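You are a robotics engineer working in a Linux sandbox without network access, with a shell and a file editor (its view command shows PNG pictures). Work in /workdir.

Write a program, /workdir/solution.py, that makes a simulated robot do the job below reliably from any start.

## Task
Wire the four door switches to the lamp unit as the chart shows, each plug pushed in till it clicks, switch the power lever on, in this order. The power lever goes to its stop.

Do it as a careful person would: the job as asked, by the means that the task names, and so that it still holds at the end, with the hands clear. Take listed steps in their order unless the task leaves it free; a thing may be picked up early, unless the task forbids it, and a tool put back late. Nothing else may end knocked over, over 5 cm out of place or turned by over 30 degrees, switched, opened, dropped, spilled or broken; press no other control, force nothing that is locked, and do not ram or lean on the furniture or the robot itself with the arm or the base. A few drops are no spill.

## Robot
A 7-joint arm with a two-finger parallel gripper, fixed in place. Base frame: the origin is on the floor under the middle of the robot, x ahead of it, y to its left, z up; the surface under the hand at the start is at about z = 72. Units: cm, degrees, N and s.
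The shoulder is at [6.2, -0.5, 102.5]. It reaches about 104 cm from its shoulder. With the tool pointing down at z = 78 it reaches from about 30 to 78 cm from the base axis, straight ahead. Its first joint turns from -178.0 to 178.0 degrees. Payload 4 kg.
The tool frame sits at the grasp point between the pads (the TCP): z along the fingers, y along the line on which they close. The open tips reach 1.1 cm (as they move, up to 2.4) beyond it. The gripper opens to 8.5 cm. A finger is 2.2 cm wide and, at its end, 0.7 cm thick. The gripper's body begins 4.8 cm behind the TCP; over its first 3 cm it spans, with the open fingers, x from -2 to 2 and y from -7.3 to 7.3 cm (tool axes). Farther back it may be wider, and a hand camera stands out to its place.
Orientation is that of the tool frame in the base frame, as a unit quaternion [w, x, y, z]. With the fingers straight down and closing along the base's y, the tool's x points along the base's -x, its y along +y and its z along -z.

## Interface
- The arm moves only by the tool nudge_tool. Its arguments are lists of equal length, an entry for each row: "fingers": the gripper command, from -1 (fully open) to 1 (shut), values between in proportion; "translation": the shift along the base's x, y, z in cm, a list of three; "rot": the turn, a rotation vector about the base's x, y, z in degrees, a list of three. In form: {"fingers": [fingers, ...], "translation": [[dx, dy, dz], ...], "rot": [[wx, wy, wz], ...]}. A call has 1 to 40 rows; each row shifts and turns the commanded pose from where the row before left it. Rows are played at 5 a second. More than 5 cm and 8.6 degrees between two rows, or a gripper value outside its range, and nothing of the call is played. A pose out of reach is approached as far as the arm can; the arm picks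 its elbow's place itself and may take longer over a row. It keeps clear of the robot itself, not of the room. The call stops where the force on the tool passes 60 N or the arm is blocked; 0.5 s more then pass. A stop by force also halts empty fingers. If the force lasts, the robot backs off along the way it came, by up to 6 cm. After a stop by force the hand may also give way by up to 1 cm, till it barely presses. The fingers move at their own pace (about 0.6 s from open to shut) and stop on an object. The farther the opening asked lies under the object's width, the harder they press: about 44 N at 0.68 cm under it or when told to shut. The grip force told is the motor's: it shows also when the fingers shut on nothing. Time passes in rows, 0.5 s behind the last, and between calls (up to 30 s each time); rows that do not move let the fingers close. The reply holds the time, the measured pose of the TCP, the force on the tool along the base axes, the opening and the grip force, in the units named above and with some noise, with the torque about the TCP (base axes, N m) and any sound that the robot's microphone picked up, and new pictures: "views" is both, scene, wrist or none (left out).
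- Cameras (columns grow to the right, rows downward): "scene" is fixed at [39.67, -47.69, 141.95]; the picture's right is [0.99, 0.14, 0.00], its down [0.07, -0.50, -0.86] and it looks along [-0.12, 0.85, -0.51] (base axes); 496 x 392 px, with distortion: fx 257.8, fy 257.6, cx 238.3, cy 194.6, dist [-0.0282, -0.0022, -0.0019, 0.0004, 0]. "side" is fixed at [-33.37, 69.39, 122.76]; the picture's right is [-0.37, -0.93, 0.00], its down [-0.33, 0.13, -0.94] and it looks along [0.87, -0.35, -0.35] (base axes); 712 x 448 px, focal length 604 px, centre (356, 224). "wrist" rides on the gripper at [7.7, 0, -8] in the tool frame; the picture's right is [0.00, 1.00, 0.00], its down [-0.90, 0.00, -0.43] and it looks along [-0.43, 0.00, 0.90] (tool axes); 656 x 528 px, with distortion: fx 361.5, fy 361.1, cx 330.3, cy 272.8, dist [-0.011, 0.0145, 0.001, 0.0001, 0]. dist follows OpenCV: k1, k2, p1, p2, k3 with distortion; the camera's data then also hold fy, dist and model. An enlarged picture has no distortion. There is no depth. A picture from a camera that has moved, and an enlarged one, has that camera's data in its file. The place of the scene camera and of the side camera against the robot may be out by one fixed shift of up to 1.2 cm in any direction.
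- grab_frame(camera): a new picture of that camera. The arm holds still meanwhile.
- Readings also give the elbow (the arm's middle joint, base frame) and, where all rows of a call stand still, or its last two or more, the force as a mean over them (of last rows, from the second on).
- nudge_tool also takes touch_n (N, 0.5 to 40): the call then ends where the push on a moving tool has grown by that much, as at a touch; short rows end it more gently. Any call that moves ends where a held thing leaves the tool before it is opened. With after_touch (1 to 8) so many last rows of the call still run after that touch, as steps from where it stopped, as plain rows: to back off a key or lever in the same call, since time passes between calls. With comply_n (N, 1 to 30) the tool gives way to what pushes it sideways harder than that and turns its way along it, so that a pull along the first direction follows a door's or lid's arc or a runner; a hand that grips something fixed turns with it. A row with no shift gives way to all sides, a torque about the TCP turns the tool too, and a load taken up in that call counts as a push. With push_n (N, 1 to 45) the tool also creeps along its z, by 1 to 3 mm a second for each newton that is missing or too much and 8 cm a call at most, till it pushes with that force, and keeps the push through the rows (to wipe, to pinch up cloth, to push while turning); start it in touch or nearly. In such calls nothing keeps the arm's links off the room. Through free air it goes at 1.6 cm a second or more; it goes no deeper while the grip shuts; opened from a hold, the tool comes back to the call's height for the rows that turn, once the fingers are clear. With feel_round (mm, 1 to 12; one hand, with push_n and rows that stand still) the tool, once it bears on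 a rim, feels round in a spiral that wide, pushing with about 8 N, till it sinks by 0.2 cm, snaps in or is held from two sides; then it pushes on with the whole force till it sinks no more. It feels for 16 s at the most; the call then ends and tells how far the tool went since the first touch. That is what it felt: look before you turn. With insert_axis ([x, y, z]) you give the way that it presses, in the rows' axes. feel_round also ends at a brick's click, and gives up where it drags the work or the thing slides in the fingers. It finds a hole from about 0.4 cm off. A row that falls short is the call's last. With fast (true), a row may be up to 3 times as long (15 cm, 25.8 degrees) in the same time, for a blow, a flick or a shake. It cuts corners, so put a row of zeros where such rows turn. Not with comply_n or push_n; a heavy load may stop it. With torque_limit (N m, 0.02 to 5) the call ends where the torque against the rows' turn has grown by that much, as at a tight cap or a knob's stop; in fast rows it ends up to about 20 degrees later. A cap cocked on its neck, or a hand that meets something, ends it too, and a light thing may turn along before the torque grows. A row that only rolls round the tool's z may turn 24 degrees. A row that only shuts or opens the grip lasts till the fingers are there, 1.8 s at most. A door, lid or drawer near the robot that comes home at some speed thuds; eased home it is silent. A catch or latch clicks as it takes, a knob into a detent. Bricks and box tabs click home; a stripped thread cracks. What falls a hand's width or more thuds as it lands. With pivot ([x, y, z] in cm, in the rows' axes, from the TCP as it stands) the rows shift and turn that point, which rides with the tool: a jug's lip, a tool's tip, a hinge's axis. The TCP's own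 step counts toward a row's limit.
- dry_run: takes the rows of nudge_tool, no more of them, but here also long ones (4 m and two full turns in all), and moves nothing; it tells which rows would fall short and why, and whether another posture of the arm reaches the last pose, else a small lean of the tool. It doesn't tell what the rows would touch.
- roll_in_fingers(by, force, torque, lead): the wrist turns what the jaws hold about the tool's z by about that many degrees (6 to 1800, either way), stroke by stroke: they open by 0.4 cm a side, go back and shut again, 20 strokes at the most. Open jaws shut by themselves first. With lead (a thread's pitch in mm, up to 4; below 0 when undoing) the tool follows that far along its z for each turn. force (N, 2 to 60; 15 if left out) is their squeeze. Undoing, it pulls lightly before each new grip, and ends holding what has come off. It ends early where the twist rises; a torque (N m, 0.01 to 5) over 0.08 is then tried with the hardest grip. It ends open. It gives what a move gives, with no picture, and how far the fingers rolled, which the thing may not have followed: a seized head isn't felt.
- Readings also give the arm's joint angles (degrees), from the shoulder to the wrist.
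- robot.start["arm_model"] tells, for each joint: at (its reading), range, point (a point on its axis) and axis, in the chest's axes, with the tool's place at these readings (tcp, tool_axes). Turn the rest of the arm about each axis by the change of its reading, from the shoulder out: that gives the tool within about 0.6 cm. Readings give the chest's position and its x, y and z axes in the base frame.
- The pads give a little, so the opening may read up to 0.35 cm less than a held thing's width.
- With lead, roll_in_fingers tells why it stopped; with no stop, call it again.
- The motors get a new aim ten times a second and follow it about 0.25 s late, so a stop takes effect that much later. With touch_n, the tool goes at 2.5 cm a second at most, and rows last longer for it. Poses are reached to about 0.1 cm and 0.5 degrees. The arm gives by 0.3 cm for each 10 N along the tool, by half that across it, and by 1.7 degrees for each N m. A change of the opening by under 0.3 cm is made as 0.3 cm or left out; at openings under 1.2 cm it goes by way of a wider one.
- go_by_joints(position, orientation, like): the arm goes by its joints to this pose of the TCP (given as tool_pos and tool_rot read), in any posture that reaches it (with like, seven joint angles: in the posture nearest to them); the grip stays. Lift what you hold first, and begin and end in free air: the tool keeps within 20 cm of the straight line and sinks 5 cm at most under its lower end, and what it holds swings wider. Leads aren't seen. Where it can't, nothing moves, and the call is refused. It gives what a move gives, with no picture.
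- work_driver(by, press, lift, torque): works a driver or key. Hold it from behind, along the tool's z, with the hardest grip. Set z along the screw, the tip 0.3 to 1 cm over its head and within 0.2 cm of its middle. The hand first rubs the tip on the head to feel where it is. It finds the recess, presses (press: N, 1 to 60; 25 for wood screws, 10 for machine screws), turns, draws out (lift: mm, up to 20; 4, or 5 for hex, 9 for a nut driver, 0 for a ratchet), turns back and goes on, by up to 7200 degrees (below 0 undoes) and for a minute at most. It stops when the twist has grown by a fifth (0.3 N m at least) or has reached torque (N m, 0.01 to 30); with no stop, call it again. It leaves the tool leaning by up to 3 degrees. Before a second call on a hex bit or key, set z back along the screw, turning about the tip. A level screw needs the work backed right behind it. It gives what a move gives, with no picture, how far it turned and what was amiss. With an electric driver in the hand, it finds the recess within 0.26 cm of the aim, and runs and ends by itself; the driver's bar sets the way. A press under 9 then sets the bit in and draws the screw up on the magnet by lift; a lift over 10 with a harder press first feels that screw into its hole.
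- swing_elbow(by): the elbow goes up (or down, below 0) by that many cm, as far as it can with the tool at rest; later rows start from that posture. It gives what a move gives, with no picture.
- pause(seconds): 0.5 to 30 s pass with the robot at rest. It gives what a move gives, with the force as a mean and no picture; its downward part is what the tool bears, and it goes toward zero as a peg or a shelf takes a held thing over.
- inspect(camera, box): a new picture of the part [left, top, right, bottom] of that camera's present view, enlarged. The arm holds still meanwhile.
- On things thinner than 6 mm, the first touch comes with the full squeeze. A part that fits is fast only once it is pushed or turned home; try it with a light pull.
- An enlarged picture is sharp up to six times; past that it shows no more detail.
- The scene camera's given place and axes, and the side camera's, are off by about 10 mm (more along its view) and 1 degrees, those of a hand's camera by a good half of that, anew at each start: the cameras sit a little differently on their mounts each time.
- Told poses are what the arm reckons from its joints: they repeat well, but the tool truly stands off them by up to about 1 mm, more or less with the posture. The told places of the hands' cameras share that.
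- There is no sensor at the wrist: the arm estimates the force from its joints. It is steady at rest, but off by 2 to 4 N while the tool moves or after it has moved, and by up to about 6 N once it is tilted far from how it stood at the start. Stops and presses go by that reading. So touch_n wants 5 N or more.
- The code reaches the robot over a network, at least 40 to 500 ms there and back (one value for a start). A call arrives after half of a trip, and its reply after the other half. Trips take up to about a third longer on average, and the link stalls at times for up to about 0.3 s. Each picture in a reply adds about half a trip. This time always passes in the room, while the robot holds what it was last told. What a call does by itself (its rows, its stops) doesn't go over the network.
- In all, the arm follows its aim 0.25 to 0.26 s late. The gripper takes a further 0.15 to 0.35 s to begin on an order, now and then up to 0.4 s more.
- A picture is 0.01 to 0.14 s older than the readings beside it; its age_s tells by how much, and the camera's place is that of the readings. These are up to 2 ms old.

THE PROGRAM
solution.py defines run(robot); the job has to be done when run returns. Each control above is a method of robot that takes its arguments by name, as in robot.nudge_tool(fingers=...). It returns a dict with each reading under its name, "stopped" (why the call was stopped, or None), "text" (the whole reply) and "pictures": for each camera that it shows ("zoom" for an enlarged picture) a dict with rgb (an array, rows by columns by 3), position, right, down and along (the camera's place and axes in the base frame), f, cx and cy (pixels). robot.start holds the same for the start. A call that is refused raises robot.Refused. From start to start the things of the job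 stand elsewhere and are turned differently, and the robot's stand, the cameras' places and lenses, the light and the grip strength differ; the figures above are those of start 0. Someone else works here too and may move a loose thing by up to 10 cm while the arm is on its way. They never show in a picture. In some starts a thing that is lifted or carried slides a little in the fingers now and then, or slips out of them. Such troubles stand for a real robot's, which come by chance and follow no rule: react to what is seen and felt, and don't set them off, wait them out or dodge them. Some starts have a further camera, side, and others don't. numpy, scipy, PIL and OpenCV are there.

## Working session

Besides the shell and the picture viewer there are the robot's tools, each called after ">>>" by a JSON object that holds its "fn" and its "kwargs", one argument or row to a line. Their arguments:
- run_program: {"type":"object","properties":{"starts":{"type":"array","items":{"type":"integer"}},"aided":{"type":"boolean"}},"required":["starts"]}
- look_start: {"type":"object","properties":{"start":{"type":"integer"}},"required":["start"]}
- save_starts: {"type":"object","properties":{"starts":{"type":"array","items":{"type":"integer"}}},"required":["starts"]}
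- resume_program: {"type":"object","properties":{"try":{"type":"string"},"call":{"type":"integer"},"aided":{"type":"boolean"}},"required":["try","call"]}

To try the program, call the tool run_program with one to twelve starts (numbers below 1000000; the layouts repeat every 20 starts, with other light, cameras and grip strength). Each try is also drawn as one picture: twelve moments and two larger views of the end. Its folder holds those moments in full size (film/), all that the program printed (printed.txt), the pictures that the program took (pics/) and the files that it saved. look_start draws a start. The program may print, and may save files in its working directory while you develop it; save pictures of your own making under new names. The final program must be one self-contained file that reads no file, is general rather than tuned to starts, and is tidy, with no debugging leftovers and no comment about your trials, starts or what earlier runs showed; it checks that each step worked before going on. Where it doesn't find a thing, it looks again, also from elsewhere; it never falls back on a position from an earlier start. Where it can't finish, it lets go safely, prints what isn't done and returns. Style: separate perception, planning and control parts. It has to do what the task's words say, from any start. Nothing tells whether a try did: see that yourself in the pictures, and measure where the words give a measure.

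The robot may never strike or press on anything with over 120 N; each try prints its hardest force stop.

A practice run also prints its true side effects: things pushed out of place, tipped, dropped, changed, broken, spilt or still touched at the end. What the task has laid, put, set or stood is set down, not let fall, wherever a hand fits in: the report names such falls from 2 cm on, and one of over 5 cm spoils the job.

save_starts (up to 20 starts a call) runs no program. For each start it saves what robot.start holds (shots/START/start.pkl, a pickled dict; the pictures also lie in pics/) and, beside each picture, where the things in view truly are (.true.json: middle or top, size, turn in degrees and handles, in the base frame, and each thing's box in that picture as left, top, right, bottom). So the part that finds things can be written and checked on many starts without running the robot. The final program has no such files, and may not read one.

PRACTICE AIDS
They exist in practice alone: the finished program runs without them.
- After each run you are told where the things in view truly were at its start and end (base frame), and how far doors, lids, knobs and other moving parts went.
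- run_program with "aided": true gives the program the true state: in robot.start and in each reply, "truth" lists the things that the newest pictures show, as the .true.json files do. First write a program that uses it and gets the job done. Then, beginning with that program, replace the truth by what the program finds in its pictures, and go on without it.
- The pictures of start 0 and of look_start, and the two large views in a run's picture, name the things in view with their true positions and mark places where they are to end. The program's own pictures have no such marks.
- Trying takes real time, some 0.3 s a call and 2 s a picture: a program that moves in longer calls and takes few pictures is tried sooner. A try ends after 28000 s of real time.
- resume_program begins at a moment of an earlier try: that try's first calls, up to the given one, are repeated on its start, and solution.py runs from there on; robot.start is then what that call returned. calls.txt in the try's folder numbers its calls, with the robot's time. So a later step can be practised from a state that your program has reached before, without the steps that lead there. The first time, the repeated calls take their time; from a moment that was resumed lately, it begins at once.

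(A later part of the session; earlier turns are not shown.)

```bash
cd /workdir; cat src/p4_plan.py
```

```text
# ======================================================================================
# Planning
# ======================================================================================

TRAVEL_Z = 15.0         # the TCP's height at which the empty hand clears all on the bench
CARRY_Z = 3.5           # a carried plug's height
HURDLE_Z = 8.0          # its height over the cords that hang from the sockets
LANE_Y = -6.5           # where plugs are carried along the fronts of the boxes
READY_Y = -8.5          # where a plug is looked at before it goes in
OVERHANG = 4.5          # how far off the table a plug that hangs over its edge is drawn up
LEG = 15.0              # from a loose plug to the bend in its lead
ARCH = 0.35             # how high a plug goes over its own cord, as a share of the height that keeps it taut
FOLLOW = 0.6            # how far a carried plug turns with its cord
PAD_SETBACK = 0.45      # the pads' middle lies this far behind the middle of a plug's body
PINCH_OPENING = 1.7
ROLLS = (0, 8, -8, 14, -14, 20, -20)
PINCH_LEANS = sorted(product((0, 8, -8, 15, -15, 22, -22, 28), (0, 8, -8), (0, 22, -22)),      # pitch, roll, skew
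                     key=lambda lean: np.abs(lean) @ (1.0, 2.2, 0.6))
WRIST_REACH = (25.6, 70.5)
YAW_LIMIT = 168.0


class Joints:
    """A model of the arm's joints, which the robot always moves as little as it can."""
    ELBOW = 3
    ELBOW_BOUNDS = np.array([-4.5, -999.0, 100.0])      # it stays ahead of the robot's body and above the bench

    def __init__(self, start):
        model, chest, origin = start["arm_model"], np.array(start["chest axes"]), np.array(start["chest position"])
        self.zero, self.limits = np.array(model["at"]), np.array(model["range"])
        self.points, self.tcp = model["point"] @ chest + origin, model["tcp"] @ chest + origin
        self.axes, self.tool_axes = model["axis"] @ chest, (model["tool_axes"] @ chest).T

    def place(self, postures):
        """For each posture: the TCP, the tool's axes, and the joints' points and axes."""
        turn, shift = np.tile(np.eye(3), (len(postures), 1, 1)), np.zeros((len(postures), 3))
        points, axes = [], []
        for point, axis, angles in zip(self.points, self.axes, np.radians(postures - self.zero).T):
            points.append(turn @ point + shift)
            axes.append(turn @ axis)
            turn = turn @ Rot.from_rotvec(np.outer(angles, axis)).as_matrix()
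            shift = points[-1] - turn @ point
        return turn @ self.tcp + shift, turn @ self.tool_axes, np.stack(points, 1), np.stack(axes, 1)

    def approach(self, postures, pos, rot, steps):
        """The postures moved towards a pose of the base frame, and the room left to their limits in degrees."""
        for _ in range(steps):
            tcp, tool, points, axes = self.place(postures)
            miss = np.c_[(pos - tcp) / 30, (rot * Rot.from_matrix(tool).inv()).as_rotvec()]
            effect = np.concatenate([np.cross(axes, tcp[:, None] - points) / 30, axes], -1)
            change = (effect @ np.linalg.solve(effect.transpose(0, 2, 1) @ effect + 1e-4 * np.eye(6), miss[..., None]))
            postures = postures + np.degrees(change[..., 0] / np.maximum(1, 2 * norm(change[..., 0]))[:, None])
        room = np.minimum(postures - self.limits[:, 0], self.limits[:, 1] - postures)
        lost = (norm(miss) > 0.03) | (room[:, self.ELBOW] < 0.5)
        room[:, self.ELBOW] = 2 * (points[:, self.ELBOW] - self.ELBOW_BOUNDS).min(1)
        return postures, np.where(lost, -np.inf, room.min(1))

    def leeway(self, postures, frame, way):
        """For each posture, the least room to the limits while the tool follows the way."""
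        least = np.inf
        for pose in way:
            postures, room = self.approach(postures, frame.outer(pose.pos), frame.rot * pose.rot, 3)
            least = np.minimum(least, room)
        return least

    def postures(self, frame, pose):
        """A spread of postures that put the tool at the pose."""
        seeds = np.random.default_rng(0).uniform(*self.limits.T, (400, 7))
        target = frame.outer(pose.pos), frame.rot * pose.rot
        postures, room = self.approach(wrap(self.approach(seeds, *target, 30)[0]), *target, 1)
        return postures[room > 5]


def way_through(start, path, step, turn):
    """Poses from the start through the path, at most that many cm and degrees apart."""
    way = [start]
    for goal in path:
        angles = np.array([[pose.yaw, pose.pitch, pose.roll] for pose in (way[-1], goal)])
        count = int(max(norm(goal.pos - way[-1].pos) / step, norm(angles[1] - angles[0]) / turn)) + 1
        way += [Pose(pos, *angle) for pos, angle in
                zip(np.linspace(way[-1].pos, goal.pos, count + 1)[1:], np.linspace(*angles, count + 1)[1:])]
    return way


def overhead(start, goal):
    """The path up, over and down from one pose to another."""
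    return [pose.at_height(max(pose.pos[2], TRAVEL_Z)) for pose in (start, goal)] + [goal]


def reach_margin(station, pose):
    """By how many cm the wrist is neither too near the shoulder nor too far from it."""
    distance = norm(station.frame.outer(pose.outer(vec(0, 0, -TOOL_LENGTH))) - SHOULDER)
    return min(distance - WRIST_REACH[0], WRIST_REACH[1] - distance)


def looking_at(station, target, distance, yaw=0.0, pitch=0.0):
    """The pose from which the hand camera looks at the target, leaning more if the arm is too short."""
    for lean in np.arange(pitch, 46.0, 5.0):
        pose = Pose(np.zeros(3), yaw, lean)
        pose = replace(pose, pos=target - pose.outer(CAMERA_PLACE + distance * CAMERA_AXIS))
        if reach_margin(station, pose) > 1.0:
            break
    return pose


def calibration_poses(station):
    """Frontal views of each box first, then slanted ones, then one of both boxes."""
    fronts = [box.origin + SOCKET_Z * UP for box in sorted(station.boxes.values(), key=lambda b: b.origin[0])]
    poses = [looking_at(station, front, 23, 0, 10) for front in fronts]
    poses += [looking_at(station, fronts[side], 23, yaw, pitch)
              for side, yaw, pitch in ((1, -40, 30), (1, 40, 0), (0, 40, 30), (0, -40, 0))]
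    return poses + [looking_at(station, np.mean(fronts, 0), 31, 0, 10)]


def overview_targets(station):
    left, right = station.row_span()
    return [vec(left + 3, -8), vec(right - 4, -8), vec(left - 5, 11), vec(right + 4, 11),
            vec((left + right) / 2, -8), vec((left + right) / 2, 15)]


def wiring_order(wiring, scene, station):
    """Leads in front of the boxes come first, so that later ones lie on top; then the shorter run."""
    def rank(colour):
        behind = any(plug.pos[1] > 0 for plug in scene.plugs[colour][:2])
        return behind, norm(np.subtract(*[station.socket(*place) for place in wiring[colour].items()]))

    return sorted(wiring, key=rank)


def hand_points(opening):
    """Points on the surface of the fingers, the gripper's body, the wrist and the camera (tool frame)."""
    outline = finger_outline(opening)
    levels = np.arange(outline[0, 3], outline[-1, 3], -0.4)
    half, outer = (np.interp(-levels, -outline[:, 3], outline[:, column]) for column in (0, 2))
    points = [np.stack([x * half, y * outer, levels], -1) for x, y in product((-1, 0, 1), (-1, -0.5, 0, 0.5, 1))]
    circle = ahead(np.arange(0, 360, 30))
    points += [circle * (3.9 if z > -13 else 4.9) + z * UP for z in np.arange(-7.8, -36, -2.0)]
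    points += [corners((x, -2, -10.5), (x + 2, 2, -5.8)) for x in (3.7, 5.7, 7.7)]
    return np.concatenate(points + [corners((-6.5, -2, -13), (-4, 2, -8))])


def box_distance(points, low, high):
    """Signed distance from points to a box with these corners, in as many dimensions as the points have."""
    size = points.shape[-1]
    beyond = np.maximum(low[:size] - points, points - high[:size])
    return norm(np.maximum(beyond, 0)) + np.minimum(beyond.max(-1), 0)


def plug_distance(points, middle, yaw):
    """Distance on the table from points to the axis of a lying plug."""
    offset, axis = (points - middle)[..., :2], ahead(yaw)[..., :2]
    return norm(offset - np.clip((offset * axis).sum(-1), -BODY[1] / 2, BODY[1] / 2 + 0.6)[..., None] * axis)


class Room:
    """What the hand must keep clear of while it handles one lead: boxes, clutter and the other leads."""
    LOW_CLUTTER = 4.6       # height taken for clutter near the boxes; farther back it is taken as tall
    TALL_FROM_Y = 18.0

    def __init__(self, station, scene, filled, colour, places):
        self.station, self.scene, self.colour, self.places = station, scene, colour, places
        self.boxes = station.solids()
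        sockets = [station.socket(*place) for place in filled]
        self.solids = self.boxes + [(at - vec(0.8, 4.5, SOCKET_Z), at + vec(0.8, 0, 0.7)) for at in sockets]
        self.wired = [at[0] for at in sockets]
        self.wired_by_others = [at[0] for at, owner in zip(sockets, filled.values()) if owner != colour]
        self.anchor = next((at - (BOOT_END + BODY[1] / 2) * ahead(0)       # where its cord leaves a plug that is in
                            for at, owner in zip(sockets, filled.values()) if owner == colour), None)
        tall = scene.sheet.points[..., 1] > self.TALL_FROM_Y
        self.low, self.tall = (scene.sheet.distances(scene.clutter * part > 0.5) for part in (~tall, tall))

    @cached_property
    def foreign(self):
        """Distances to the other leads."""
        sheet = self.scene.sheet
        seen = mosaic(self.scene.views, sheet, lambda v: v.sample(other_leads(v, self.colour), sheet.points + 0.3 * UP))
        return sheet.distances(seen > 0.3)

    @staticmethod
    def from_cords(points, sockets_x):
        """Distance on the table from the strip in which the cords of these sockets hang."""
        if not sockets_x:
            return np.full(points.shape[:-1], 99.0)
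        return box_distance(points[..., :2], vec(min(sockets_x), -14), vec(max(sockets_x), 0))

    def clearance(self, pose, opening):
        points = pose.outer(hand_points(opening))
        low, tall = (self.scene.sheet.read(distances, points, 99.0) for distances in (self.low, self.tall))
        gaps = [box_distance(points, *solid) for solid in self.solids]
        gaps += [np.maximum(low, points[:, 2] - self.LOW_CLUTTER), np.maximum(tall, points[:, 2] - 28)]
        return np.min(gaps)

    def in_the_way(self, plug):
        """Whether a plug in front of the boxes lies too near the hanging cords or a wall."""
        return self.station.in_front(plug.pos) and (self.from_cords(plug.pos, self.wired_by_others) < 4.5
                                                    or plan_grasp(self, plug) is None)

    def snags(self, points):
        """Which of the points on the table lie by a cord that hangs from a socket."""
        near_cord = self.scene.sheet.read(self.foreign, points, 99.0) < 1.8
        return near_cord & (self.from_cords(points, self.wired_by_others) < 4)

    def allows(self, pose, opening, margin=0.35):
        return (abs(pose.yaw) <= YAW_LIMIT and reach_margin(self.station, pose) > 0
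                and reach_margin(self.station, pose.at_height(TRAVEL_Z)) > -1
                and self.clearance(pose, opening) > margin)

    def trouble(self, middles, yaws, neighbours):
        """Roughly by how many cm plugs lying like this would miss being easy to pick up."""
        def around(half, back, front):
            return np.stack([middles + (x * ahead(yaws - 90) + y * ahead(yaws))[..., :2]
                             for x, y in product((-half, 0, half), (back, front))])

        def worst(gaps, wanted):
            return np.maximum(wanted - gaps.min(0), 0)

        hand, fingers, read = around(4.6, -2.5, 1.5), around(2.0, -1.3, 0.8), self.scene.sheet.read
        radius = norm(middles - 4 * ahead(yaws)[..., :2] - self.station.frame.inner(SHOULDER)[:2])
        return (np.maximum(radius - 65, 0) + np.maximum(27 - radius, 0)
                + np.maximum(np.abs(wrap(yaws)) - 115, 0) / 15
                + 3 * np.maximum(self.station.edge + 4 - middles[..., 1], 0)
                + worst(np.min([box_distance(hand, *solid) for solid in self.solids], 0), 1.8)
                + worst(read(np.minimum(self.low, self.tall - 3), fingers), 2.5)
                + worst(read(self.foreign, fingers, 99.0), 1.2)
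                + 0.4 * worst(self.from_cords(fingers, self.wired_by_others), 5.0)
                + sum(1.5 * worst(plug_distance(fingers, *neighbour), 2.2) for neighbour in neighbours))


@dataclass(frozen=True)
class Grasp:
    pose: Pose
    opening: float


def fingers_on(point, yaw, pitch, tip_height, roll=0.0, opening=0.0):
    """The pose whose axis runs through the point, with the fingertips' lowest edge at that height."""
    pose, half = Pose(np.zeros(3), yaw, pitch, roll), vec(1.0, opening / 2 + 0.7)
    lowest = pose.outer(corners(-half, half) + fingertip_reach(BODY[0]) * UP)[:, 2].min()
    axis = pose.outer(UP)
    return replace(pose, pos=point + axis * (tip_height - lowest - point[2]) / axis[2])


def grasp_of(plug, pitch, roll, opening, tip_height=0.15):
    """Leaning fingers take a plug by its top edge on one side and low down on the other, and leave it unturned."""
    point = plug.along(-PAD_SETBACK) + abs(roll) / 90 * UP
    tip_height += plug.pos[2] - BODY[2] / 2 - abs(roll) / 200
    return Grasp(fingers_on(point, plug.yaw, pitch + 0.7 * plug.pitch, tip_height, roll, opening), opening)


def plug_in_socket(station, place, short):
    """The pose of a plug that is that far short of being home in a socket."""
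    yaw = station.boxes[place[0]].yaw
    return Plug(station.socket(*place) - (BODY[1] / 2 + short) * ahead(yaw), yaw)


def grasp_in_socket(plug):
    return fingers_on(plug.along(-PAD_SETBACK), plug.yaw, 10, SOCKET_Z - 0.55)


def fingers_clear(pose, opening, plugs):
    """Whether the fingertips come down beside all of these plugs."""
    tips = pose.outer([(x, side * (opening / 2 + y), fingertip_reach(opening) - 0.5)
                       for x, y, side in product((-1.1, 0, 1.1), (0, 0.8), (-1, 1))])
    return all(plug_distance(tips, plug.pos, plug.yaw).min() > BODY[0] / 2 + 0.1 for plug in plugs)


def plan_grasp(room, plug, rolls=ROLLS):
    """A grasp from which the plug can go straight into a socket, leaning away from a wall if need be; or None."""
    for roll, pitch, opening in product(rolls, (10, 15, 5, 20, 25, 0, 30), (3.0, 2.3)):
        grasp = grasp_of(plug, pitch, roll, opening)
        hold = Hold.of(grasp.pose, plug)
        if ((opening < 2.5 or abs(roll) < 10) and fingers_clear(grasp.pose, opening, room.scene.others(plug))
                and room.allows(grasp.pose, opening)
                and all(reach_margin(room.station, before_socket(room.station, place, hold, 1.0)) > 0
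                        for place in room.places)):
            return grasp
    return None


def awkwardness(plug, grasp):
    """Ranks the ways to a lead: upright fingers on a plug that shows plainly come first."""
    return abs(grasp.pose.roll) / 20 + abs(grasp.pose.pitch - 10) / 60 - plug.match


def plan_pinch(room, point, yaw):
    """A pose for pinching the cord that runs through the point along that yaw, or None."""
    plugs = [plug for plugs in room.scene.plugs.values() for plug in plugs]
    headings = sorted((wrap(yaw), wrap(yaw + 180)), key=abs)
    for (pitch, roll, skew), heading in product(PINCH_LEANS, headings):
        lowest = point * FLAT + CORD_RADIUS * UP + np.clip(pitch / 25, -0.8, 0.8) * ahead(heading + skew)
        pose = fingers_on(lowest, heading + skew, pitch, 0.0, roll, 2 * CORD_RADIUS)
        if room.allows(pose, PINCH_OPENING, 0.5) and fingers_clear(pose, PINCH_OPENING, plugs):
            return pose
    return None


def trailed(chain, pulls, solids):
    """Where a chain of points ends up when its first point is pulled straight by each of these shifts."""
    lengths = norm(np.diff(chain, axis=0))
    points = np.repeat(chain[:, None], len(pulls), 1)
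    for share in np.linspace(0, 1, 17)[1:]:
        points[0] = chain[0] + share * pulls
        for index, length in enumerate(lengths, 1):
            link = points[index] - points[index - 1]
            moved = points[index - 1] + link * np.minimum(1, length / (norm(link) + 1e-9))[:, None]
            for low, high in solids:
                exits = np.c_[low[:2] - 0.5 - moved, high[:2] + 0.5 - moved]
                inside = np.flatnonzero((exits[:, :2] < 0).all(1) & (exits[:, 2:] > 0).all(1))
                way = np.abs(exits[inside]).argmin(1)
                moved[inside, way % 2] += exits[inside, way]
            points[index] = moved
    return points


def dragged_plug(plug, cord, pulls, solids):
    """Middles and yaws of a plug after its cord, given from the plug outwards, is pulled at the far end."""
    chain = np.concatenate([cord[:0:-3], [plug.along(-BOOT_END), plug.along(1.2)]])[:, :2]
    hitch, tail = trailed(chain, pulls, solids)[-2:]
    yaws = yaw_of(tail - hitch)
    return hitch + BOOT_END * ahead(yaws)[:, :2], yaws


@dataclass(frozen=True)
class Drag:
    point: np.ndarray       # on the cord
    yaw: float              # of the cord there
    pull: np.ndarray

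    def path(self, pinch):
        lifted = pinch.moved(1.8 * UP)
        return [lifted, lifted.moved(self.pull), pinch.moved(self.pull + 0.6 * UP)]


def plan_drag(room, aim, plug, cord, partner, tried):
    """The pull on the cord that best frees the plug for the aim's room. The cord ends in a lying plug or a socket."""
    ways = np.array([length * ahead(yaw) for length in (4, 6, 9, 12, 16, 21) for yaw in range(0, 360, 20)])
    footprints, shares = room.boxes[::2], np.linspace(0.1, 1, 14)[:, None, None]
    standing = [(other.pos[:2], other.yaw) for other in room.scene.others(plug) if other is not partner]
    options = []
    for index in range(4, min(len(cord) - 2, 56), 3):
        point, yaw = cord[index], yaw_of(cord[index + 2] - cord[index - 2])
        pose = plan_pinch(room, point, yaw)
        if pose is None:
            continue
        other_leg = norm(cord[np.abs(np.arange(len(cord)) - index) > 10] - point).min(initial=99.0)
        crowding = max(2.2 - min(room.scene.sheet.read(room.foreign, point[None], 99.0)[0], other_leg + 0.6), 0)
        run = norm(np.diff(cord[:index + 1], axis=0)).sum()
        middles, yaws = dragged_plug(plug, cord[:index + 1], ways[:, :2], footprints)
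        cost = 0.04 * norm(ways) + 0.06 * run + 1.5 * sum(norm(point - earlier) < 2.5 for earlier in tried)
        cost += 4 * crowding + 0.03 * norm(middles - vec(np.mean(room.station.row_span()), -10)[:2])
        cost += 8 * room.snags(point + shares * ways).any(0) + 99 * (norm(middles - plug.pos[:2]) < 1.5)
        cost += 3 * room.snags(plug.pos[:2] + shares * (middles - plug.pos[:2])).any(0)
        for start in [point, plug.pos] + ([] if partner is None else [partner.pos]):
            cost += 8 * (room.scene.sheet.read(room.low, start + shares * (point + ways - start), 99.0) < 1.5).any(0)
        cost += room.station.beyond_row(point[0] + ways[:, 0], 7.0)
        for pushed in [plug] + ([] if partner is None else [partner]):      # a stiff cord can push a plug along
            x, y, _ = (pushed.pos + ways).T
            astray = np.maximum(room.station.edge + 3 - y, 0) + room.station.beyond_row(x, 8.0)
            cost += 2 * astray * (ways @ ahead(pushed.yaw) > 0)
        beside = []
        if partner is not None:
            beside = [dragged_plug(partner, cord[index:][::-1], ways[:, :2], footprints)]
            cost += 0.25 * aim.trouble(*beside[0], [])
        if room.anchor is not None:
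            cost += 99 * (norm((point + ways - room.anchor) * FLAT) > CORD_LENGTH - run)
        cost += aim.trouble(middles, yaws, standing + beside) + 99 * (point[1] + ways[:, 1] < room.station.edge + 2)
        options += [(value, pose, Drag(point, yaw, way)) for value, way in zip(cost, ways) if value < 60]
    for _, pose, drag in sorted(options, key=lambda option: option[0])[:400]:
        lifted, *rest = drag.path(pose)
        if all(room.allows(step, 0.5, 0.5) for step in way_through(lifted, rest, 2.5, 90)[::-1]):
            return drag
    return None


@dataclass(frozen=True)
class Hold:
    """How a plug sits in the hand: its middle in the tool frame, and the tool's lean at which it is level."""
    offset: np.ndarray
    pitch: float
    roll: float

    @classmethod
    def of(cls, pose, plug):
        return cls(pose.inner(plug.pos) * vec(1, 0, 1), pose.pitch - plug.pitch, pose.roll - plug.roll)

    def plug_at(self, pose):
        return Plug(pose.outer(self.offset), pose.yaw, pose.pitch - self.pitch, pose.roll - self.roll)

    def pose_for(self, middle, yaw, tilt=0.0, upright=False):
        pose = Pose(np.zeros(3), yaw, self.pitch + tilt, 0.0 if upright else self.roll)
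        return replace(pose, pos=middle - pose.outer(self.offset))


def before_socket(station, place, hold, gap):
    """The pose that puts the held plug's nose this far in front of a socket."""
    yaw = station.boxes[place[0]].yaw
    return hold.pose_for(station.socket(*place) - (NOSE_TIP + gap) * ahead(yaw), yaw)


def way_round(station, start, goal, lane, towing):
    """Points on the table that lead round the boxes to a goal in front; widely, if a second plug is in tow."""
    left, right = station.row_span()
    x, y = start[:2]
    stops = [(x, y)]
    if y > -4 and not station.in_front(start):
        end, outward = (left, -1) if x < (left + right) / 2 else (right, 1)
        if left - 2 < x < right + 2 and y > BOX_SIZE[1]:
            stops.append((end + 5 * outward, BOX_SIZE[1] + 4))
        stops.append((end + 8 * outward, station.edge + 4.5) if towing else (end + 5.5 * outward, -7.0))
    x, y = stops[-1]
    if abs(goal[0] - x) > 10:
        stops += [(x + share * (goal[0] - x), lane) for share in (0.3, 0.8)]
    stops = np.array([vec(*stop) for stop in stops] + [goal * FLAT])
    return stops[np.r_[True, norm(np.diff(stops, axis=0)) > 1.0]]


def carrying(room, hold, point, yaws, lift=0.0):
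    """The pose that holds the plug over a point, at the first of the yaws in reach and over what is wired."""
    height = max(lift, CARRY_Z + (HURDLE_Z - CARRY_Z) * ramp(room.from_cords(point, room.wired), 9.0, 4.0))
    poses = (hold.pose_for(point + z * UP, yaw, tilt, upright=True)
             for z, yaw, tilt in product(np.arange(height, 15.0, 1.5), yaws, (0, -6, 6, -12, 12, -20, -28)))
    clear = (pose for pose in poses if reach_margin(room.station, pose) > 0 and room.clearance(pose, BODY[0]) > 1.4)
    return next(clear, hold.pose_for(point + HURDLE_Z * UP, yaws[-1], upright=True))


def off_the_wall(plug, hold):
    """Where a plug that leaning fingers have taken from beside a wall has to go for them to come upright."""
    return plug.pos + (plug.roll + hold.roll) / 6 * ahead(plug.yaw - 90)


def carry_route(room, hold, plug, goal, goal_yaw):
    """Poses that carry a plug without folding its cord: up and over where it has to come back along it."""
    lane = LANE_Y if room.station.in_front(plug.pos) else READY_Y - 3
    stops = way_round(room.station, off_the_wall(plug, hold), goal, lane, room.anchor is None)
    points = np.concatenate([stops[:1]] + [np.linspace(start, end, int(norm(end - start) / 2.5) + 2)[1:]
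                                           for start, end in zip(stops, stops[1:])])
    bend, route = plug.along(-LEG) * FLAT, [carrying(room, hold, stops[0], [plug.yaw])]
    for point in points[1:]:
        leg = point - bend
        bend = point - leg * min(1.0, LEG / norm(leg))
        lift = ARCH * np.sqrt(max(LEG ** 2 - norm(leg) ** 2, 0.0))
        if room.anchor is not None:
            lift = min(lift, np.sqrt(max((CORD_LENGTH - 8) ** 2 - norm(point - room.anchor) ** 2, 0.0)))
        last, slant = route[-1].yaw, np.degrees(np.arcsin(np.sin(np.radians(yaw_of(leg) - goal_yaw))))
        outward = goal_yaw + FOLLOW * slant * min(1.0, norm(leg) / LEG)
        route.append(carrying(room, hold, point, np.linspace(np.clip(outward, last - 22, last + 22), last, 3), lift))
    return route + [carrying(room, hold, stops[-1], [goal_yaw])]


def route_to_socket(room, hold, plug, place):
    """The route along the lane to the front of a socket."""
    goal = vec(room.station.socket(*place)[0], READY_Y)
    return carry_route(room, hold, plug, goal, room.station.boxes[place[0]].yaw)


def aloft(station, hold, point, yaw):
    """The pose that holds the plug at a point in the air, leaning as much as the arm needs to reach it."""
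    bearing = np.radians(yaw_of(point - station.frame.inner(SHOULDER)) - yaw)
    for lean in range(0, 75, 3):
        pose = Pose(np.zeros(3), yaw, hold.pitch + lean * np.cos(bearing), hold.roll + lean * np.sin(bearing))
        pose = replace(pose, pos=point - pose.outer(hold.offset))
        if reach_margin(station, pose) > 3:
            break
    return pose


@dataclass(frozen=True)
class Layout:
    """Where a lead's first plug goes, and the spot in the lane on which its second plug is to lie meanwhile.

    The twist turns the hanging lead about the vertical, which decides on which face the second plug lands.
    """
    place: tuple
    spot: np.ndarray
    twist: float

    def route(self, room, hold, plug, partner):
        """Hoist the lead over the partner until it hangs free, then lay it out taut along the lane."""
        station, goal = room.station, vec(room.station.socket(*self.place)[0], READY_Y)
        heading, yaw = yaw_of(goal - self.spot), np.clip(plug.yaw, -90, 90)
        way, height = ahead(heading), TAUT + (16 if max(plug.pos[1], partner[1]) > -1 else 9)
        lifted = carrying(room, hold, off_the_wall(plug, hold) * FLAT, [plug.yaw], HURDLE_Z)
        tops = np.array([partner * FLAT + TRAIL * ahead(yaw), self.spot + (TRAIL - 2) * ahead(heading + self.twist)])
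        tops += height * UP
        stops = [*zip(np.linspace(hold.plug_at(lifted).pos + 3 * UP, tops[0], 6), np.linspace(plug.yaw, yaw, 6)),
                 *zip(np.linspace(*tops, 6)[1:], np.linspace(yaw, heading + self.twist, 6)[1:])]
        for rise in np.linspace(78, 14, 9):
            turned = heading + self.twist * ramp(rise, 22, 62)
            arc = TAUT * (np.cos(np.radians(rise)) * way + np.sin(np.radians(rise)) * UP)
            stops.append((self.spot + arc + (TRAIL - 2) * (ahead(turned) - way), turned))
        return ([lifted] + [aloft(station, hold, *stop) for stop in stops]
                + [carrying(room, hold, goal, [station.boxes[self.place[0]].yaw])])


def layouts(room, places, tried, twist):
    """The best layout for each socket and either way along the lane, the best first; unlike those tried."""
    neighbours = [(plug.pos[:2], plug.yaw) for colour, plugs in room.scene.plugs.items() for plug in plugs
                  if colour != room.colour]
    spans, ys = (grid.ravel() for grid in np.meshgrid(np.arange(20, 33.1, 1.0), np.arange(-13, -8.9, 1.0)))
    options = []
    for place, side in product(places, (-1, 1)):
        spots = np.stack([room.station.socket(*place)[0] + side * spans, ys, 0 * ys], -1)
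        cost = room.trouble(spots[:, :2], np.full(len(ys), -90.0 * side), neighbours)
        cost += 0.1 * np.abs(spans - 31) + 0.15 * np.abs(ys + 11) + room.station.beyond_row(spots[:, 0], 5.0)
        cost += sum(2 * ramp(norm(spots - earlier.spot), 8.0, 2.0) for earlier in tried)
        options.append((cost.min(), Layout(place, spots[cost.argmin()], twist)))
    return [layout for _, layout in sorted(options, key=lambda option: option[0])]


def approach_to(station, place, hold, start):
    """The path from the end of the route to just before the socket."""
    ready = before_socket(station, place, hold, 1.0)
    over = ready.at_height(max(start.pos[2], ready.pos[2] + 2))
    return [start.at_height(over.pos[2]), over, ready]


def spot_to_lay(room, plug, distance):
    """A free place, and a yaw, for laying a held plug down about that far away."""
    left, right = room.station.row_span()
    x, y, yaws = (grid.ravel() for grid in np.meshgrid(np.arange(left - 10, right + 9, 1.5), np.arange(-14.5, -5, 1.5),
                                                       np.arange(-100, 101, 25)))
    spots = np.stack([x, y, 0 * x], -1)
    cost = room.trouble(spots[:, :2], yaws, [(other.pos[:2], other.yaw) for other in room.scene.others(plug)])
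    cost += 0.1 * np.abs(norm((spots - plug.pos) * FLAT) - distance) + 0.004 * np.abs(yaws - plug.yaw)
    if room.anchor is not None:
        span = norm((spots - BOOT_END * ahead(yaws) - room.anchor) * FLAT)
        cost += 99 * (span > CORD_LENGTH - 4) + 0.2 * np.maximum(span - 24, 0) + 0.01 * np.abs(yaws)
    return spots[cost.argmin()], yaws[cost.argmin()]
```

```bash
cd /workdir; cat src/p6_job.py
```

```text
# ======================================================================================
# Control: the job
# ======================================================================================

class Job:
    AIMS = (((0, 0), (0, 0.22), (0.22, 0), (-0.22, 0), (0, -0.22)),      # sideways and up: two rounds to find a hole
            ((0, 0), (0.16, 0.16), (-0.16, 0.16), (0.16, -0.16), (-0.16, -0.16)))
    TWISTS = (0, -50, 50)               # to try in turn while plugs land on their sides

    def __init__(self, robot):
        self.arm = Arm(robot)
        self.scene = None
        self.wiring = None
        self.filled = {}                # (box, index) -> colour
        self.last_seen = {}             # colour -> where its loose plugs last lay
        self.on_side = {colour: [] for colour in COLOURS}       # where its plugs were found on their sides
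        self.layouts = {colour: [] for colour in COLOURS}       # how its lead has been laid out so far
        self.switched_on = False

    @property
    def station(self):
        return self.arm.station

    def room(self, colour, planned=()):
        """The room for handling a lead, as it is or as it will be once the planned leads are in."""
        filled = {place: other for other in planned for place in self.wiring[other].items()}
        return Room(self.station, self.scene, {**filled, **self.filled}, colour, self.open_places(colour))

    def view_from(self, pose):
        self.arm.travel(pose)
        return self.arm.look()

    def open_places(self, colour):
        return [place for place in self.wiring[colour].items() if place not in self.filled]

    # ---- finding out where things are

    def find_station(self):
        start = self.arm.robot.start
        frame = find_bench([self.arm.last_shot] + [self.arm.shot(picture) for picture in start["pictures"].values()])
        if frame is None:
            raise GiveUp("the bench was not found")
        self.arm.station = Station(frame)
        boxes = {}
        for x, y, z in ((0, 8, 36), (0, 14, 28), (-18, 10, 32), (18, 10, 32), (-32, 6, 36), (32, 6, 36)):
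            boxes.update(find_boxes(self.view_from(Pose(vec(x, y, z)))))
            if len(boxes) == 2:
                self.arm.station = centred_on_lamp(Station(frame, boxes))
                return
        raise GiveUp("the lamp unit and the door switches were not found")

    def measure_sockets(self):
        """Calibrate on the sockets; returns the writing over each of them."""
        survey = self.arm.last_shot
        for tolerance in (0.08, 0.13, 0.2):
            shots = [self.view_from(pose).shot for pose in calibration_poses(self.station)]
            self.arm.station, misfit = calibrate(self.station, shots + [survey])
            if misfit < tolerance:
                names = sorted(self.station.boxes, key=lambda name: self.station.boxes[name].origin[0])
                fronts = {name: View(shot, self.station) for name, shot in zip(names, shots)}
                self.station.tint = colour_cast(fronts["lamp"])
                return {name: socket_labels(view, name) for name, view in fronts.items()}
        raise GiveUp("the sockets could not be measured")

    def read_wiring(self, labels):
        middle = np.mean(self.station.row_span())
        for shift, distance in ((0, 52), (-12, 54), (12, 54), (0, 44), (-24, 54), (24, 54)):
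            view = self.view_from(looking_at(self.station, vec(middle + shift, 34, 16), distance, 0, 40))
            self.wiring = read_chart(view, labels)
            if self.wiring:
                return
        raise GiveUp("the chart could not be read")

    def overview(self, target):
        self.scene.add(self.view_from(looking_at(self.station, target, 34, 0, -10)))

    def survey_table(self):
        self.scene = Scene.empty(self.station)
        for target in overview_targets(self.station)[:4]:
            self.overview(target)
        self.note_plugs()

    def note_plugs(self):
        self.last_seen.update({colour: np.mean([plug.pos for plug in plugs[:2]], 0)
                               for colour, plugs in self.scene.plugs.items() if plugs})

    def loose_plugs(self, colour):
        """The plugs of that colour on the table, leaving out what is really a plug in its socket."""
        def in_socket(plug):
            sockets = [self.station.socket(*place) for place, owner in self.filled.items() if owner == colour]
            return any(norm(np.cross(socket - 1.3 * vec(0, 1) - view.pos, plug.pos - view.pos))
                       < 1.5 * norm(plug.pos - view.pos) for socket in sockets for view in self.scene.views)

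        plugs = [plug for plug in self.scene.plugs[colour] if not in_socket(plug)]
        return plugs[:len(self.open_places(colour))]

    def search(self, colour):
        """Look afresh for the lead's loose plugs, from one place after another until all are seen."""
        self.scene = self.scene.renewed()
        near = self.last_seen.get(colour, np.zeros(3))
        for target in sorted(overview_targets(self.station), key=lambda target: norm(target - near)):
            self.overview(target)
            plugs = self.loose_plugs(colour)
            if len(plugs) == len(self.open_places(colour)) and plugs[-1].match > 0.7:
                break
        self.note_plugs()
        return plugs

    def cord_from(self, colour, plug):
        return trace_cord(self.scene.cord(colour), self.scene.sheet, plug.along(-BOOT_END), plug.yaw + 180)

    def other_end(self, colour, plug, plugs):
        """Where the lead's other plug is. One that is not seen lies hidden near by or hangs over the table's edge."""
        for other in plugs:
            if other is not plug:
                return other.pos
        x, y, _ = self.cord_from(colour, plug)[-1]
        return plug.pos if y > self.station.edge + 2.5 else vec(x, self.station.edge - OVERHANG)

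    # ---- handling a lead

    def lower_onto(self, pose):
        """Bring the fingertips down to a pose, gently for the last part; tells how far above it they stopped."""
        self.arm.move(pose.moved(6 * UP), step=3.0)
        self.arm.move(pose.moved(1.6 * UP), step=1.0, touch_n=12)
        if not self.arm.stopped:
            self.arm.move(pose, step=0.25, touch_n=7)
        return self.arm.pose.pos[2] - pose.pos[2]

    def let_go(self, opening):
        self.arm.grip(opening)
        self.arm.move(self.arm.pose.at_height(TRAVEL_Z), step=2.0)

    def pick(self, room, plug, grasp, path):
        """Grip a lying plug after a close look, ready for the path to follow. Returns the hold, or None."""
        arm, pitch, roll = self.arm, grasp.pose.pitch, grasp.pose.roll
        if not arm.travel(grasp.pose.at_height(TRAVEL_Z), grasp.opening, [grasp.pose, *path]):
            return None
        view = arm.look()
        seen = refine_plug(view, room.colour, plug)
        if seen.match < 0.6 or norm(seen.pos - plug.pos) > 1.2:
            return None
        grasp = grasp_of(seen, pitch, roll, grasp.opening)
        if between_fingers(view, room.colour, grasp.pose, grasp.opening):
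            grasp = grasp_of(seen, pitch, roll, grasp.opening, tip_height=0.5 - abs(roll) / 80)
        if room.clearance(grasp.pose, grasp.opening) < 0.1:
            return None
        if self.lower_onto(grasp.pose) < 0.5:
            if arm.stopped:
                arm.shift(0.15 * UP, 0.2)
            arm.grip(SHUT)
            if BODY[2] - 0.15 < arm.width < BODY[0] + 0.25:
                return Hold.of(arm.pose, seen)
        self.let_go(grasp.opening)
        return None

    @property
    def holding(self):
        return self.arm.width > BODY[2] - 0.3

    def carry(self, route):
        """Tells whether the held plug came all the way. The hand cuts a corner out of reach and gives way to a snag."""
        arm, first = self.arm, 0
        for _ in range(4):
            arm.move(*route[first:], step=2.0, touch_n=14)
            nearest = np.argmin([norm(pose.pos - arm.pose.pos) for pose in route])
            first = max(first, nearest) + 1
            if not arm.fell_short or first == len(route):
                break
        if arm.stopped:
            arm.move(route[max(nearest - 1, 0)], step=1.0, touch_n=14)
        return arm.is_at(route[-1])

    def checked_hold(self, room, hold, place):
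        """The hold as a close look shows it, or None if the plug cannot go into the socket from it."""
        pose = self.arm.pose
        seen = self.holding and held_plug(self.arm.look_closely(hold.offset, 2.6), room.colour, hold.plug_at(pose))
        if not seen:
            return None
        hold = Hold.of(pose, seen)
        home = before_socket(self.station, place, hold, -NOSE[1])
        fits = reach_margin(self.station, home) > -1 and room.clearance(home, BODY[0]) > 0.05
        return hold if fits and abs(hold.roll) < 15 else None       # one held by its edges would be pushed out

    def put_down(self, colour, hold):
        arm = self.arm
        plug = hold.plug_at(arm.pose)
        if self.holding:
            low = hold.pose_for(plug.pos * FLAT + BODY[2] / 2 * UP, plug.yaw, min(plug.pitch, 0) / 2, upright=True)
            arm.move(low.moved(1.5 * UP), step=1.0, touch_n=12)
            arm.move(low, step=0.3, touch_n=7)
        self.let_go(3.0)
        self.last_seen[colour] = plug.pos

    def lay_aside(self, room, hold, aim, distance):
        """Lay the held plug down about that far away, where it will be easy to pick up in the aim's room."""
        if self.holding:
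            plug = hold.plug_at(self.arm.pose)
            route = carry_route(room, hold, plug, *spot_to_lay(aim, plug, distance))
            if plug.pos[2] > TRAVEL_Z and not self.arm.can_follow(route):
                self.arm.prepare(route)
            self.carry(route)
        self.put_down(room.colour, hold)

    def insert(self, place, hold, aims):
        """Feel for the socket with the held plug and push; tells whether the plug has gone into it at all."""
        arm, yaw = self.arm, self.station.boxes[place[0]].yaw
        for sideways, up in aims:
            ready = before_socket(self.station, place, hold, 0.5).moved(sideways * ahead(yaw - 90) + up * UP)
            arm.settle(ready)
            arm.clicked = False
            arm.shift(2.2 * ahead(yaw), 0.12, touch_n=11)
            if not arm.clicked and self.holding and arm.advance(ready, yaw) > 0.83:
                arm.push(ahead(yaw), 4.0, 32)
            if arm.clicked or not self.holding or arm.advance(ready, yaw) > 2.0:
                return True
            arm.shift(-(arm.advance(ready, yaw) + 0.2) * ahead(yaw), 0.2)
        return False

    def grip_in_socket(self, plug):
        """Grip a plug that sticks in a socket. Returns the hold, or None."""
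        pose = grasp_in_socket(plug)
        if self.arm.travel(pose.at_height(TRAVEL_Z), 2.8, [pose]) and self.lower_onto(pose) < 0.5:
            self.arm.grip(SHUT)
            if self.holding:
                return Hold.of(self.arm.pose, plug)
        return None

    def push_home(self, place, short):
        """Take a fresh grip on a plug that is that far short of home and push; tells whether it clicked."""
        plug = plug_in_socket(self.station, place, short)
        self.arm.clicked = False
        if self.grip_in_socket(plug):
            self.arm.push(ahead(plug.yaw), 4.0, 36)
        self.let_go(2.8)
        return self.arm.clicked

    def deliver(self, room, hold, route, place):
        """Carry the held plug along the route and push it home; tells whether it is in."""
        arm = self.arm
        for aims in self.AIMS:
            checked = self.carry(route) and self.checked_hold(room, hold, place)
            if not checked:
                break
            hold, approach = checked, approach_to(self.station, place, checked, arm.pose)
            arm.move(*approach, step=1.0, touch_n=14)
            if self.insert(place, hold, aims):
                self.let_go(2.8)
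                self.filled[place] = room.colour
                if not arm.clicked:
                    self.check_sockets()
                return place in self.filled
            route = [*approach[::-1], route[-1]]
        self.lay_aside(room, hold, room, 4.0)
        return False

    def plug_in(self, room, plug, grasp, place, route_for):
        """Pick a plug up, take it along the route for its hold and push it home; tells whether it is in."""
        arm, hold = self.arm, Hold.of(grasp.pose, plug)
        route = route_for(hold, plug)
        hold = self.pick(room, plug, grasp, route + approach_to(self.station, place, hold, route[-1]))
        if hold is None:
            return False
        if arm.width < BODY[0] - 0.09:
            self.on_side[room.colour].append(plug.pos)
            self.let_go(grasp.opening)
            return False
        return self.deliver(room, hold, route_for(hold, hold.plug_at(arm.pose)), place)

    def choose_layout(self, room, pose, plug, partner):
        """The best layout that the arm can follow from that grip on the plug, or None."""
        hold, tried = Hold.of(pose, plug), self.layouts[room.colour]
        twist = self.TWISTS[len(self.on_side[room.colour]) % len(self.TWISTS)]
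        for layout in layouts(room, self.wiring[room.colour].items(), tried, twist):
            route = layout.route(room, hold, plug, partner)
            if self.arm.prepare([pose, *route, *approach_to(self.station, layout.place, hold, route[-1])]):
                tried.append(layout)
                return layout
        return None

    def plug_in_first(self, room, plug, grasp, partner):
        layout = self.choose_layout(room, grasp.pose, plug, partner)
        if layout is None or not self.plug_in(room, plug, grasp, layout.place,
                                              lambda hold, held: layout.route(room, hold, held, partner)):
            return False
        self.last_seen[room.colour] = layout.spot
        return True

    def plug_in_second(self, room, plug, grasp):
        place, = room.places
        return self.plug_in(room, plug, grasp, place, lambda hold, held: route_to_socket(room, hold, held, place))

    def start_over(self, colour, partner):
        """Pull out the lead's one seated plug and lay the lead out anew, as its other plug is not to be had."""
        arm, place = self.arm, next(place for place, owner in self.filled.items() if owner == colour)
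        del self.filled[place]
        room = self.room(colour)
        seated, drawn = (plug_in_socket(self.station, place, short) for short in (0.0, 5.0))
        layout = self.choose_layout(room, grasp_in_socket(drawn), drawn, partner)
        hold = layout and self.grip_in_socket(seated)
        if hold:
            arm.shift(drawn.pos - seated.pos, 0.3, touch_n=30)
            arm.popped = False
            if self.holding and not arm.stopped:
                self.deliver(room, hold, layout.route(room, hold, drawn, partner), layout.place)
                self.last_seen[colour] = layout.spot
                return
        self.let_go(2.8)
        self.filled[place] = colour
        self.check_sockets()

    def lay_out_anew(self, room, plug, grasp, partner):
        """Lay the lead out by a plug that is of no use for a socket as it lies, to get at its other plug."""
        layout = self.choose_layout(room, grasp.pose, plug, partner)
        hold = layout and self.pick(room, plug, grasp, layout.route(room, Hold.of(grasp.pose, plug), plug, partner))
        if hold:
            self.carry(layout.route(room, hold, plug, partner))
            self.lay_aside(room, hold, room, 4.0)

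    def move_aside(self, room, aim, plug, grasp):
        """Pick a plug up and lay it down where it suits the aim's room, drawing the rest of its lead along."""
        spot = spot_to_lay(aim, plug, 15.0)
        hold = self.pick(room, plug, grasp, carry_route(room, Hold.of(grasp.pose, plug), plug, *spot))
        if hold is not None:
            self.lay_aside(room, hold, aim, 15.0)

    def drag(self, room, drag):
        """Pinch the cord, pull it along just over the table and let it go."""
        arm, pose = self.arm, plan_pinch(room, drag.point, drag.yaw)
        if not arm.travel(pose.at_height(TRAVEL_Z), PINCH_OPENING, [pose, *drag.path(pose)]):
            return
        view = arm.look()
        found = locate_cord(view, room.colour, drag.point, drag.yaw)
        pose = found and plan_pinch(room, *found)
        if not pose or between_fingers(view, room.colour, pose, PINCH_OPENING):
            return
        arm.move(pose.at_height(TRAVEL_Z))
        if self.lower_onto(pose.moved(-0.2 * UP)) < 0.7:
            arm.shift(0.12 * UP, 0.2)
            arm.grip(SHUT)
            if 0.08 < arm.width < 0.6:
                arm.move(*drag.path(arm.pose), step=1.2)
        self.let_go(PINCH_OPENING)

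    def free(self, colour, plug, plugs, tried, planned=()):
        """Pull on the cord so that the plug comes to lie where it can be picked up; tells whether there was a way."""
        partner = next((other for other in plugs if other is not plug), None)
        self.overview(plug.along(-8) * FLAT)
        room, aim = self.room(colour), self.room(colour, planned)
        drag = plan_drag(room, aim, plug, self.cord_from(colour, plug), partner, tried)
        if drag is not None:
            tried.append(drag.point)
            self.drag(room, drag)
            self.last_seen[colour] = plug.pos + drag.pull / 2
        return drag is not None

    def make_way(self, colour, planned):
        """Bring a lead's plugs out from where the planned leads will hang over them."""
        tried, plugs = [], self.loose_plugs(colour)
        for attempt in range(4):
            room, aim = self.room(colour), self.room(colour, planned)
            awkward = [plug for plug in plugs if aim.in_the_way(plug)]
            if not awkward:
                return
            grasps = ((plug, plan_grasp(room, plug)) for plug in awkward + (plugs if attempt == 0 else []))
            movable = next(((plug, grasp) for plug, grasp in grasps if grasp), None)
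            if movable:
                self.move_aside(room, aim, *movable)
            else:
                self.free(colour, awkward[0], plugs, tried, planned)
            plugs = self.search(colour)

    def wire(self, colour):
        def times_at(plug, places):
            return sum(norm(plug.pos - place) < 1.2 for place in places)

        tried, failures = [], []
        for _ in range(12):
            if self.arm.popped:
                self.check_sockets()
            if not self.open_places(colour):
                return
            plugs = self.search(colour)
            room = self.room(colour)
            grasps = [(plug, plan_grasp(room, plug)) for plug in plugs if times_at(plug, failures) < 2]
            grasps = sorted((option for option in grasps if option[1]), key=lambda option: awkwardness(*option))
            flat = [(plug, grasp) for plug, grasp in grasps if not times_at(plug, self.on_side[colour][-2:])]
            if flat:
                plug, grasp = flat[0]
                if not (self.plug_in_second(room, plug, grasp) if len(room.places) == 1
                        else self.plug_in_first(room, plug, grasp, self.other_end(colour, plug, plugs))):
                    failures.append(plug.pos)
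            elif len(room.places) == 1:
                over_the_edge = vec(self.last_seen[colour][0], self.station.edge - OVERHANG)
                self.start_over(colour, plugs[0].pos if plugs else over_the_edge)
            elif grasps:
                plug, grasp = grasps[0]
                failures.append(plug.pos)
                self.lay_out_anew(room, plug, grasp, self.other_end(colour, plug, plugs))
            elif not any(self.free(colour, plug, plugs, tried) for plug in plugs):
                return

    def check_sockets(self):
        """Look at every plug that should be in, press home those that stand out and strike off those that are gone."""
        self.arm.popped = False
        for name, box in self.station.boxes.items():
            doubtful, front = [place for place in self.filled if place[0] == name], box.outer(vec(0, -2, SOCKET_Z))
            for turn, pitch in ((0, -10), (30, 0), (-30, 0)):
                if not doubtful:
                    break
                view = self.view_from(looking_at(self.station, front, 24, box.yaw + turn, pitch))
                for place in list(doubtful):
                    depth, showing = seated_depth(view, self.filled[place], self.station.socket(*place), box.yaw)
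                    if showing > 0.45 and (depth < 0.3 or (depth < 1.1 and self.push_home(place, depth))):
                        doubtful.remove(place)
            for place in doubtful:
                self.last_seen[self.filled.pop(place)] = self.station.socket(*place)

    # ---- the lever

    def switch_on(self):
        arm = self.arm
        start = Pose(LEVER_PIVOT + vec(-3.4, 0, 4.0))
        for _ in range(3):
            arm.travel(start.at_height(TRAVEL_Z), SHUT, [start, start.moved(vec(3.3, 0))])
            arm.move(start, step=0.5, touch_n=7)
            arm.shift(vec(3.3, 0), 0.1, touch_n=9)
            arm.shift(vec(-1.0, 0), 0.3)
            lean = lever_lean(self.view_from(looking_at(self.station, LEVER_PIVOT + 2.3 * UP, 22, 0, -15)))
            if lean is not None and lean > 0.5:
                self.switched_on = True
                return

    def withdraw(self):
        """Set down whatever is held and take the hand up."""
        if self.station is None:
            return
        if self.arm.opening == SHUT and self.arm.width > 0.1:
            self.arm.move(self.arm.pose.at_height(3.0), step=0.5, touch_n=7)
        self.let_go(3.0)

    def unwired(self):
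        return [colour for colour in COLOURS if self.wiring is None or self.open_places(colour)]

    def run(self):
        self.find_station()
        self.read_wiring(self.measure_sockets())
        self.survey_table()
        order = wiring_order(self.wiring, self.scene, self.station)
        for rank, colour in enumerate(order[1:], 1):
            self.make_way(colour, order[:rank])
        for _ in range(3):
            for colour in order:
                self.wire(colour)
            self.check_sockets()
            if not self.unwired():
                self.switch_on()
                return


def run(robot):
    job = Job(robot)
    try:
        job.run()
    except (GiveUp, robot.Refused) as reason:
        print("Stopped:", reason)
        job.withdraw()
    for colour in job.unwired():
        print(f"Not done: the {colour} lead is not plugged in at both ends.")
    if not job.switched_on:
        print("Not done: the power is not switched on.")
```

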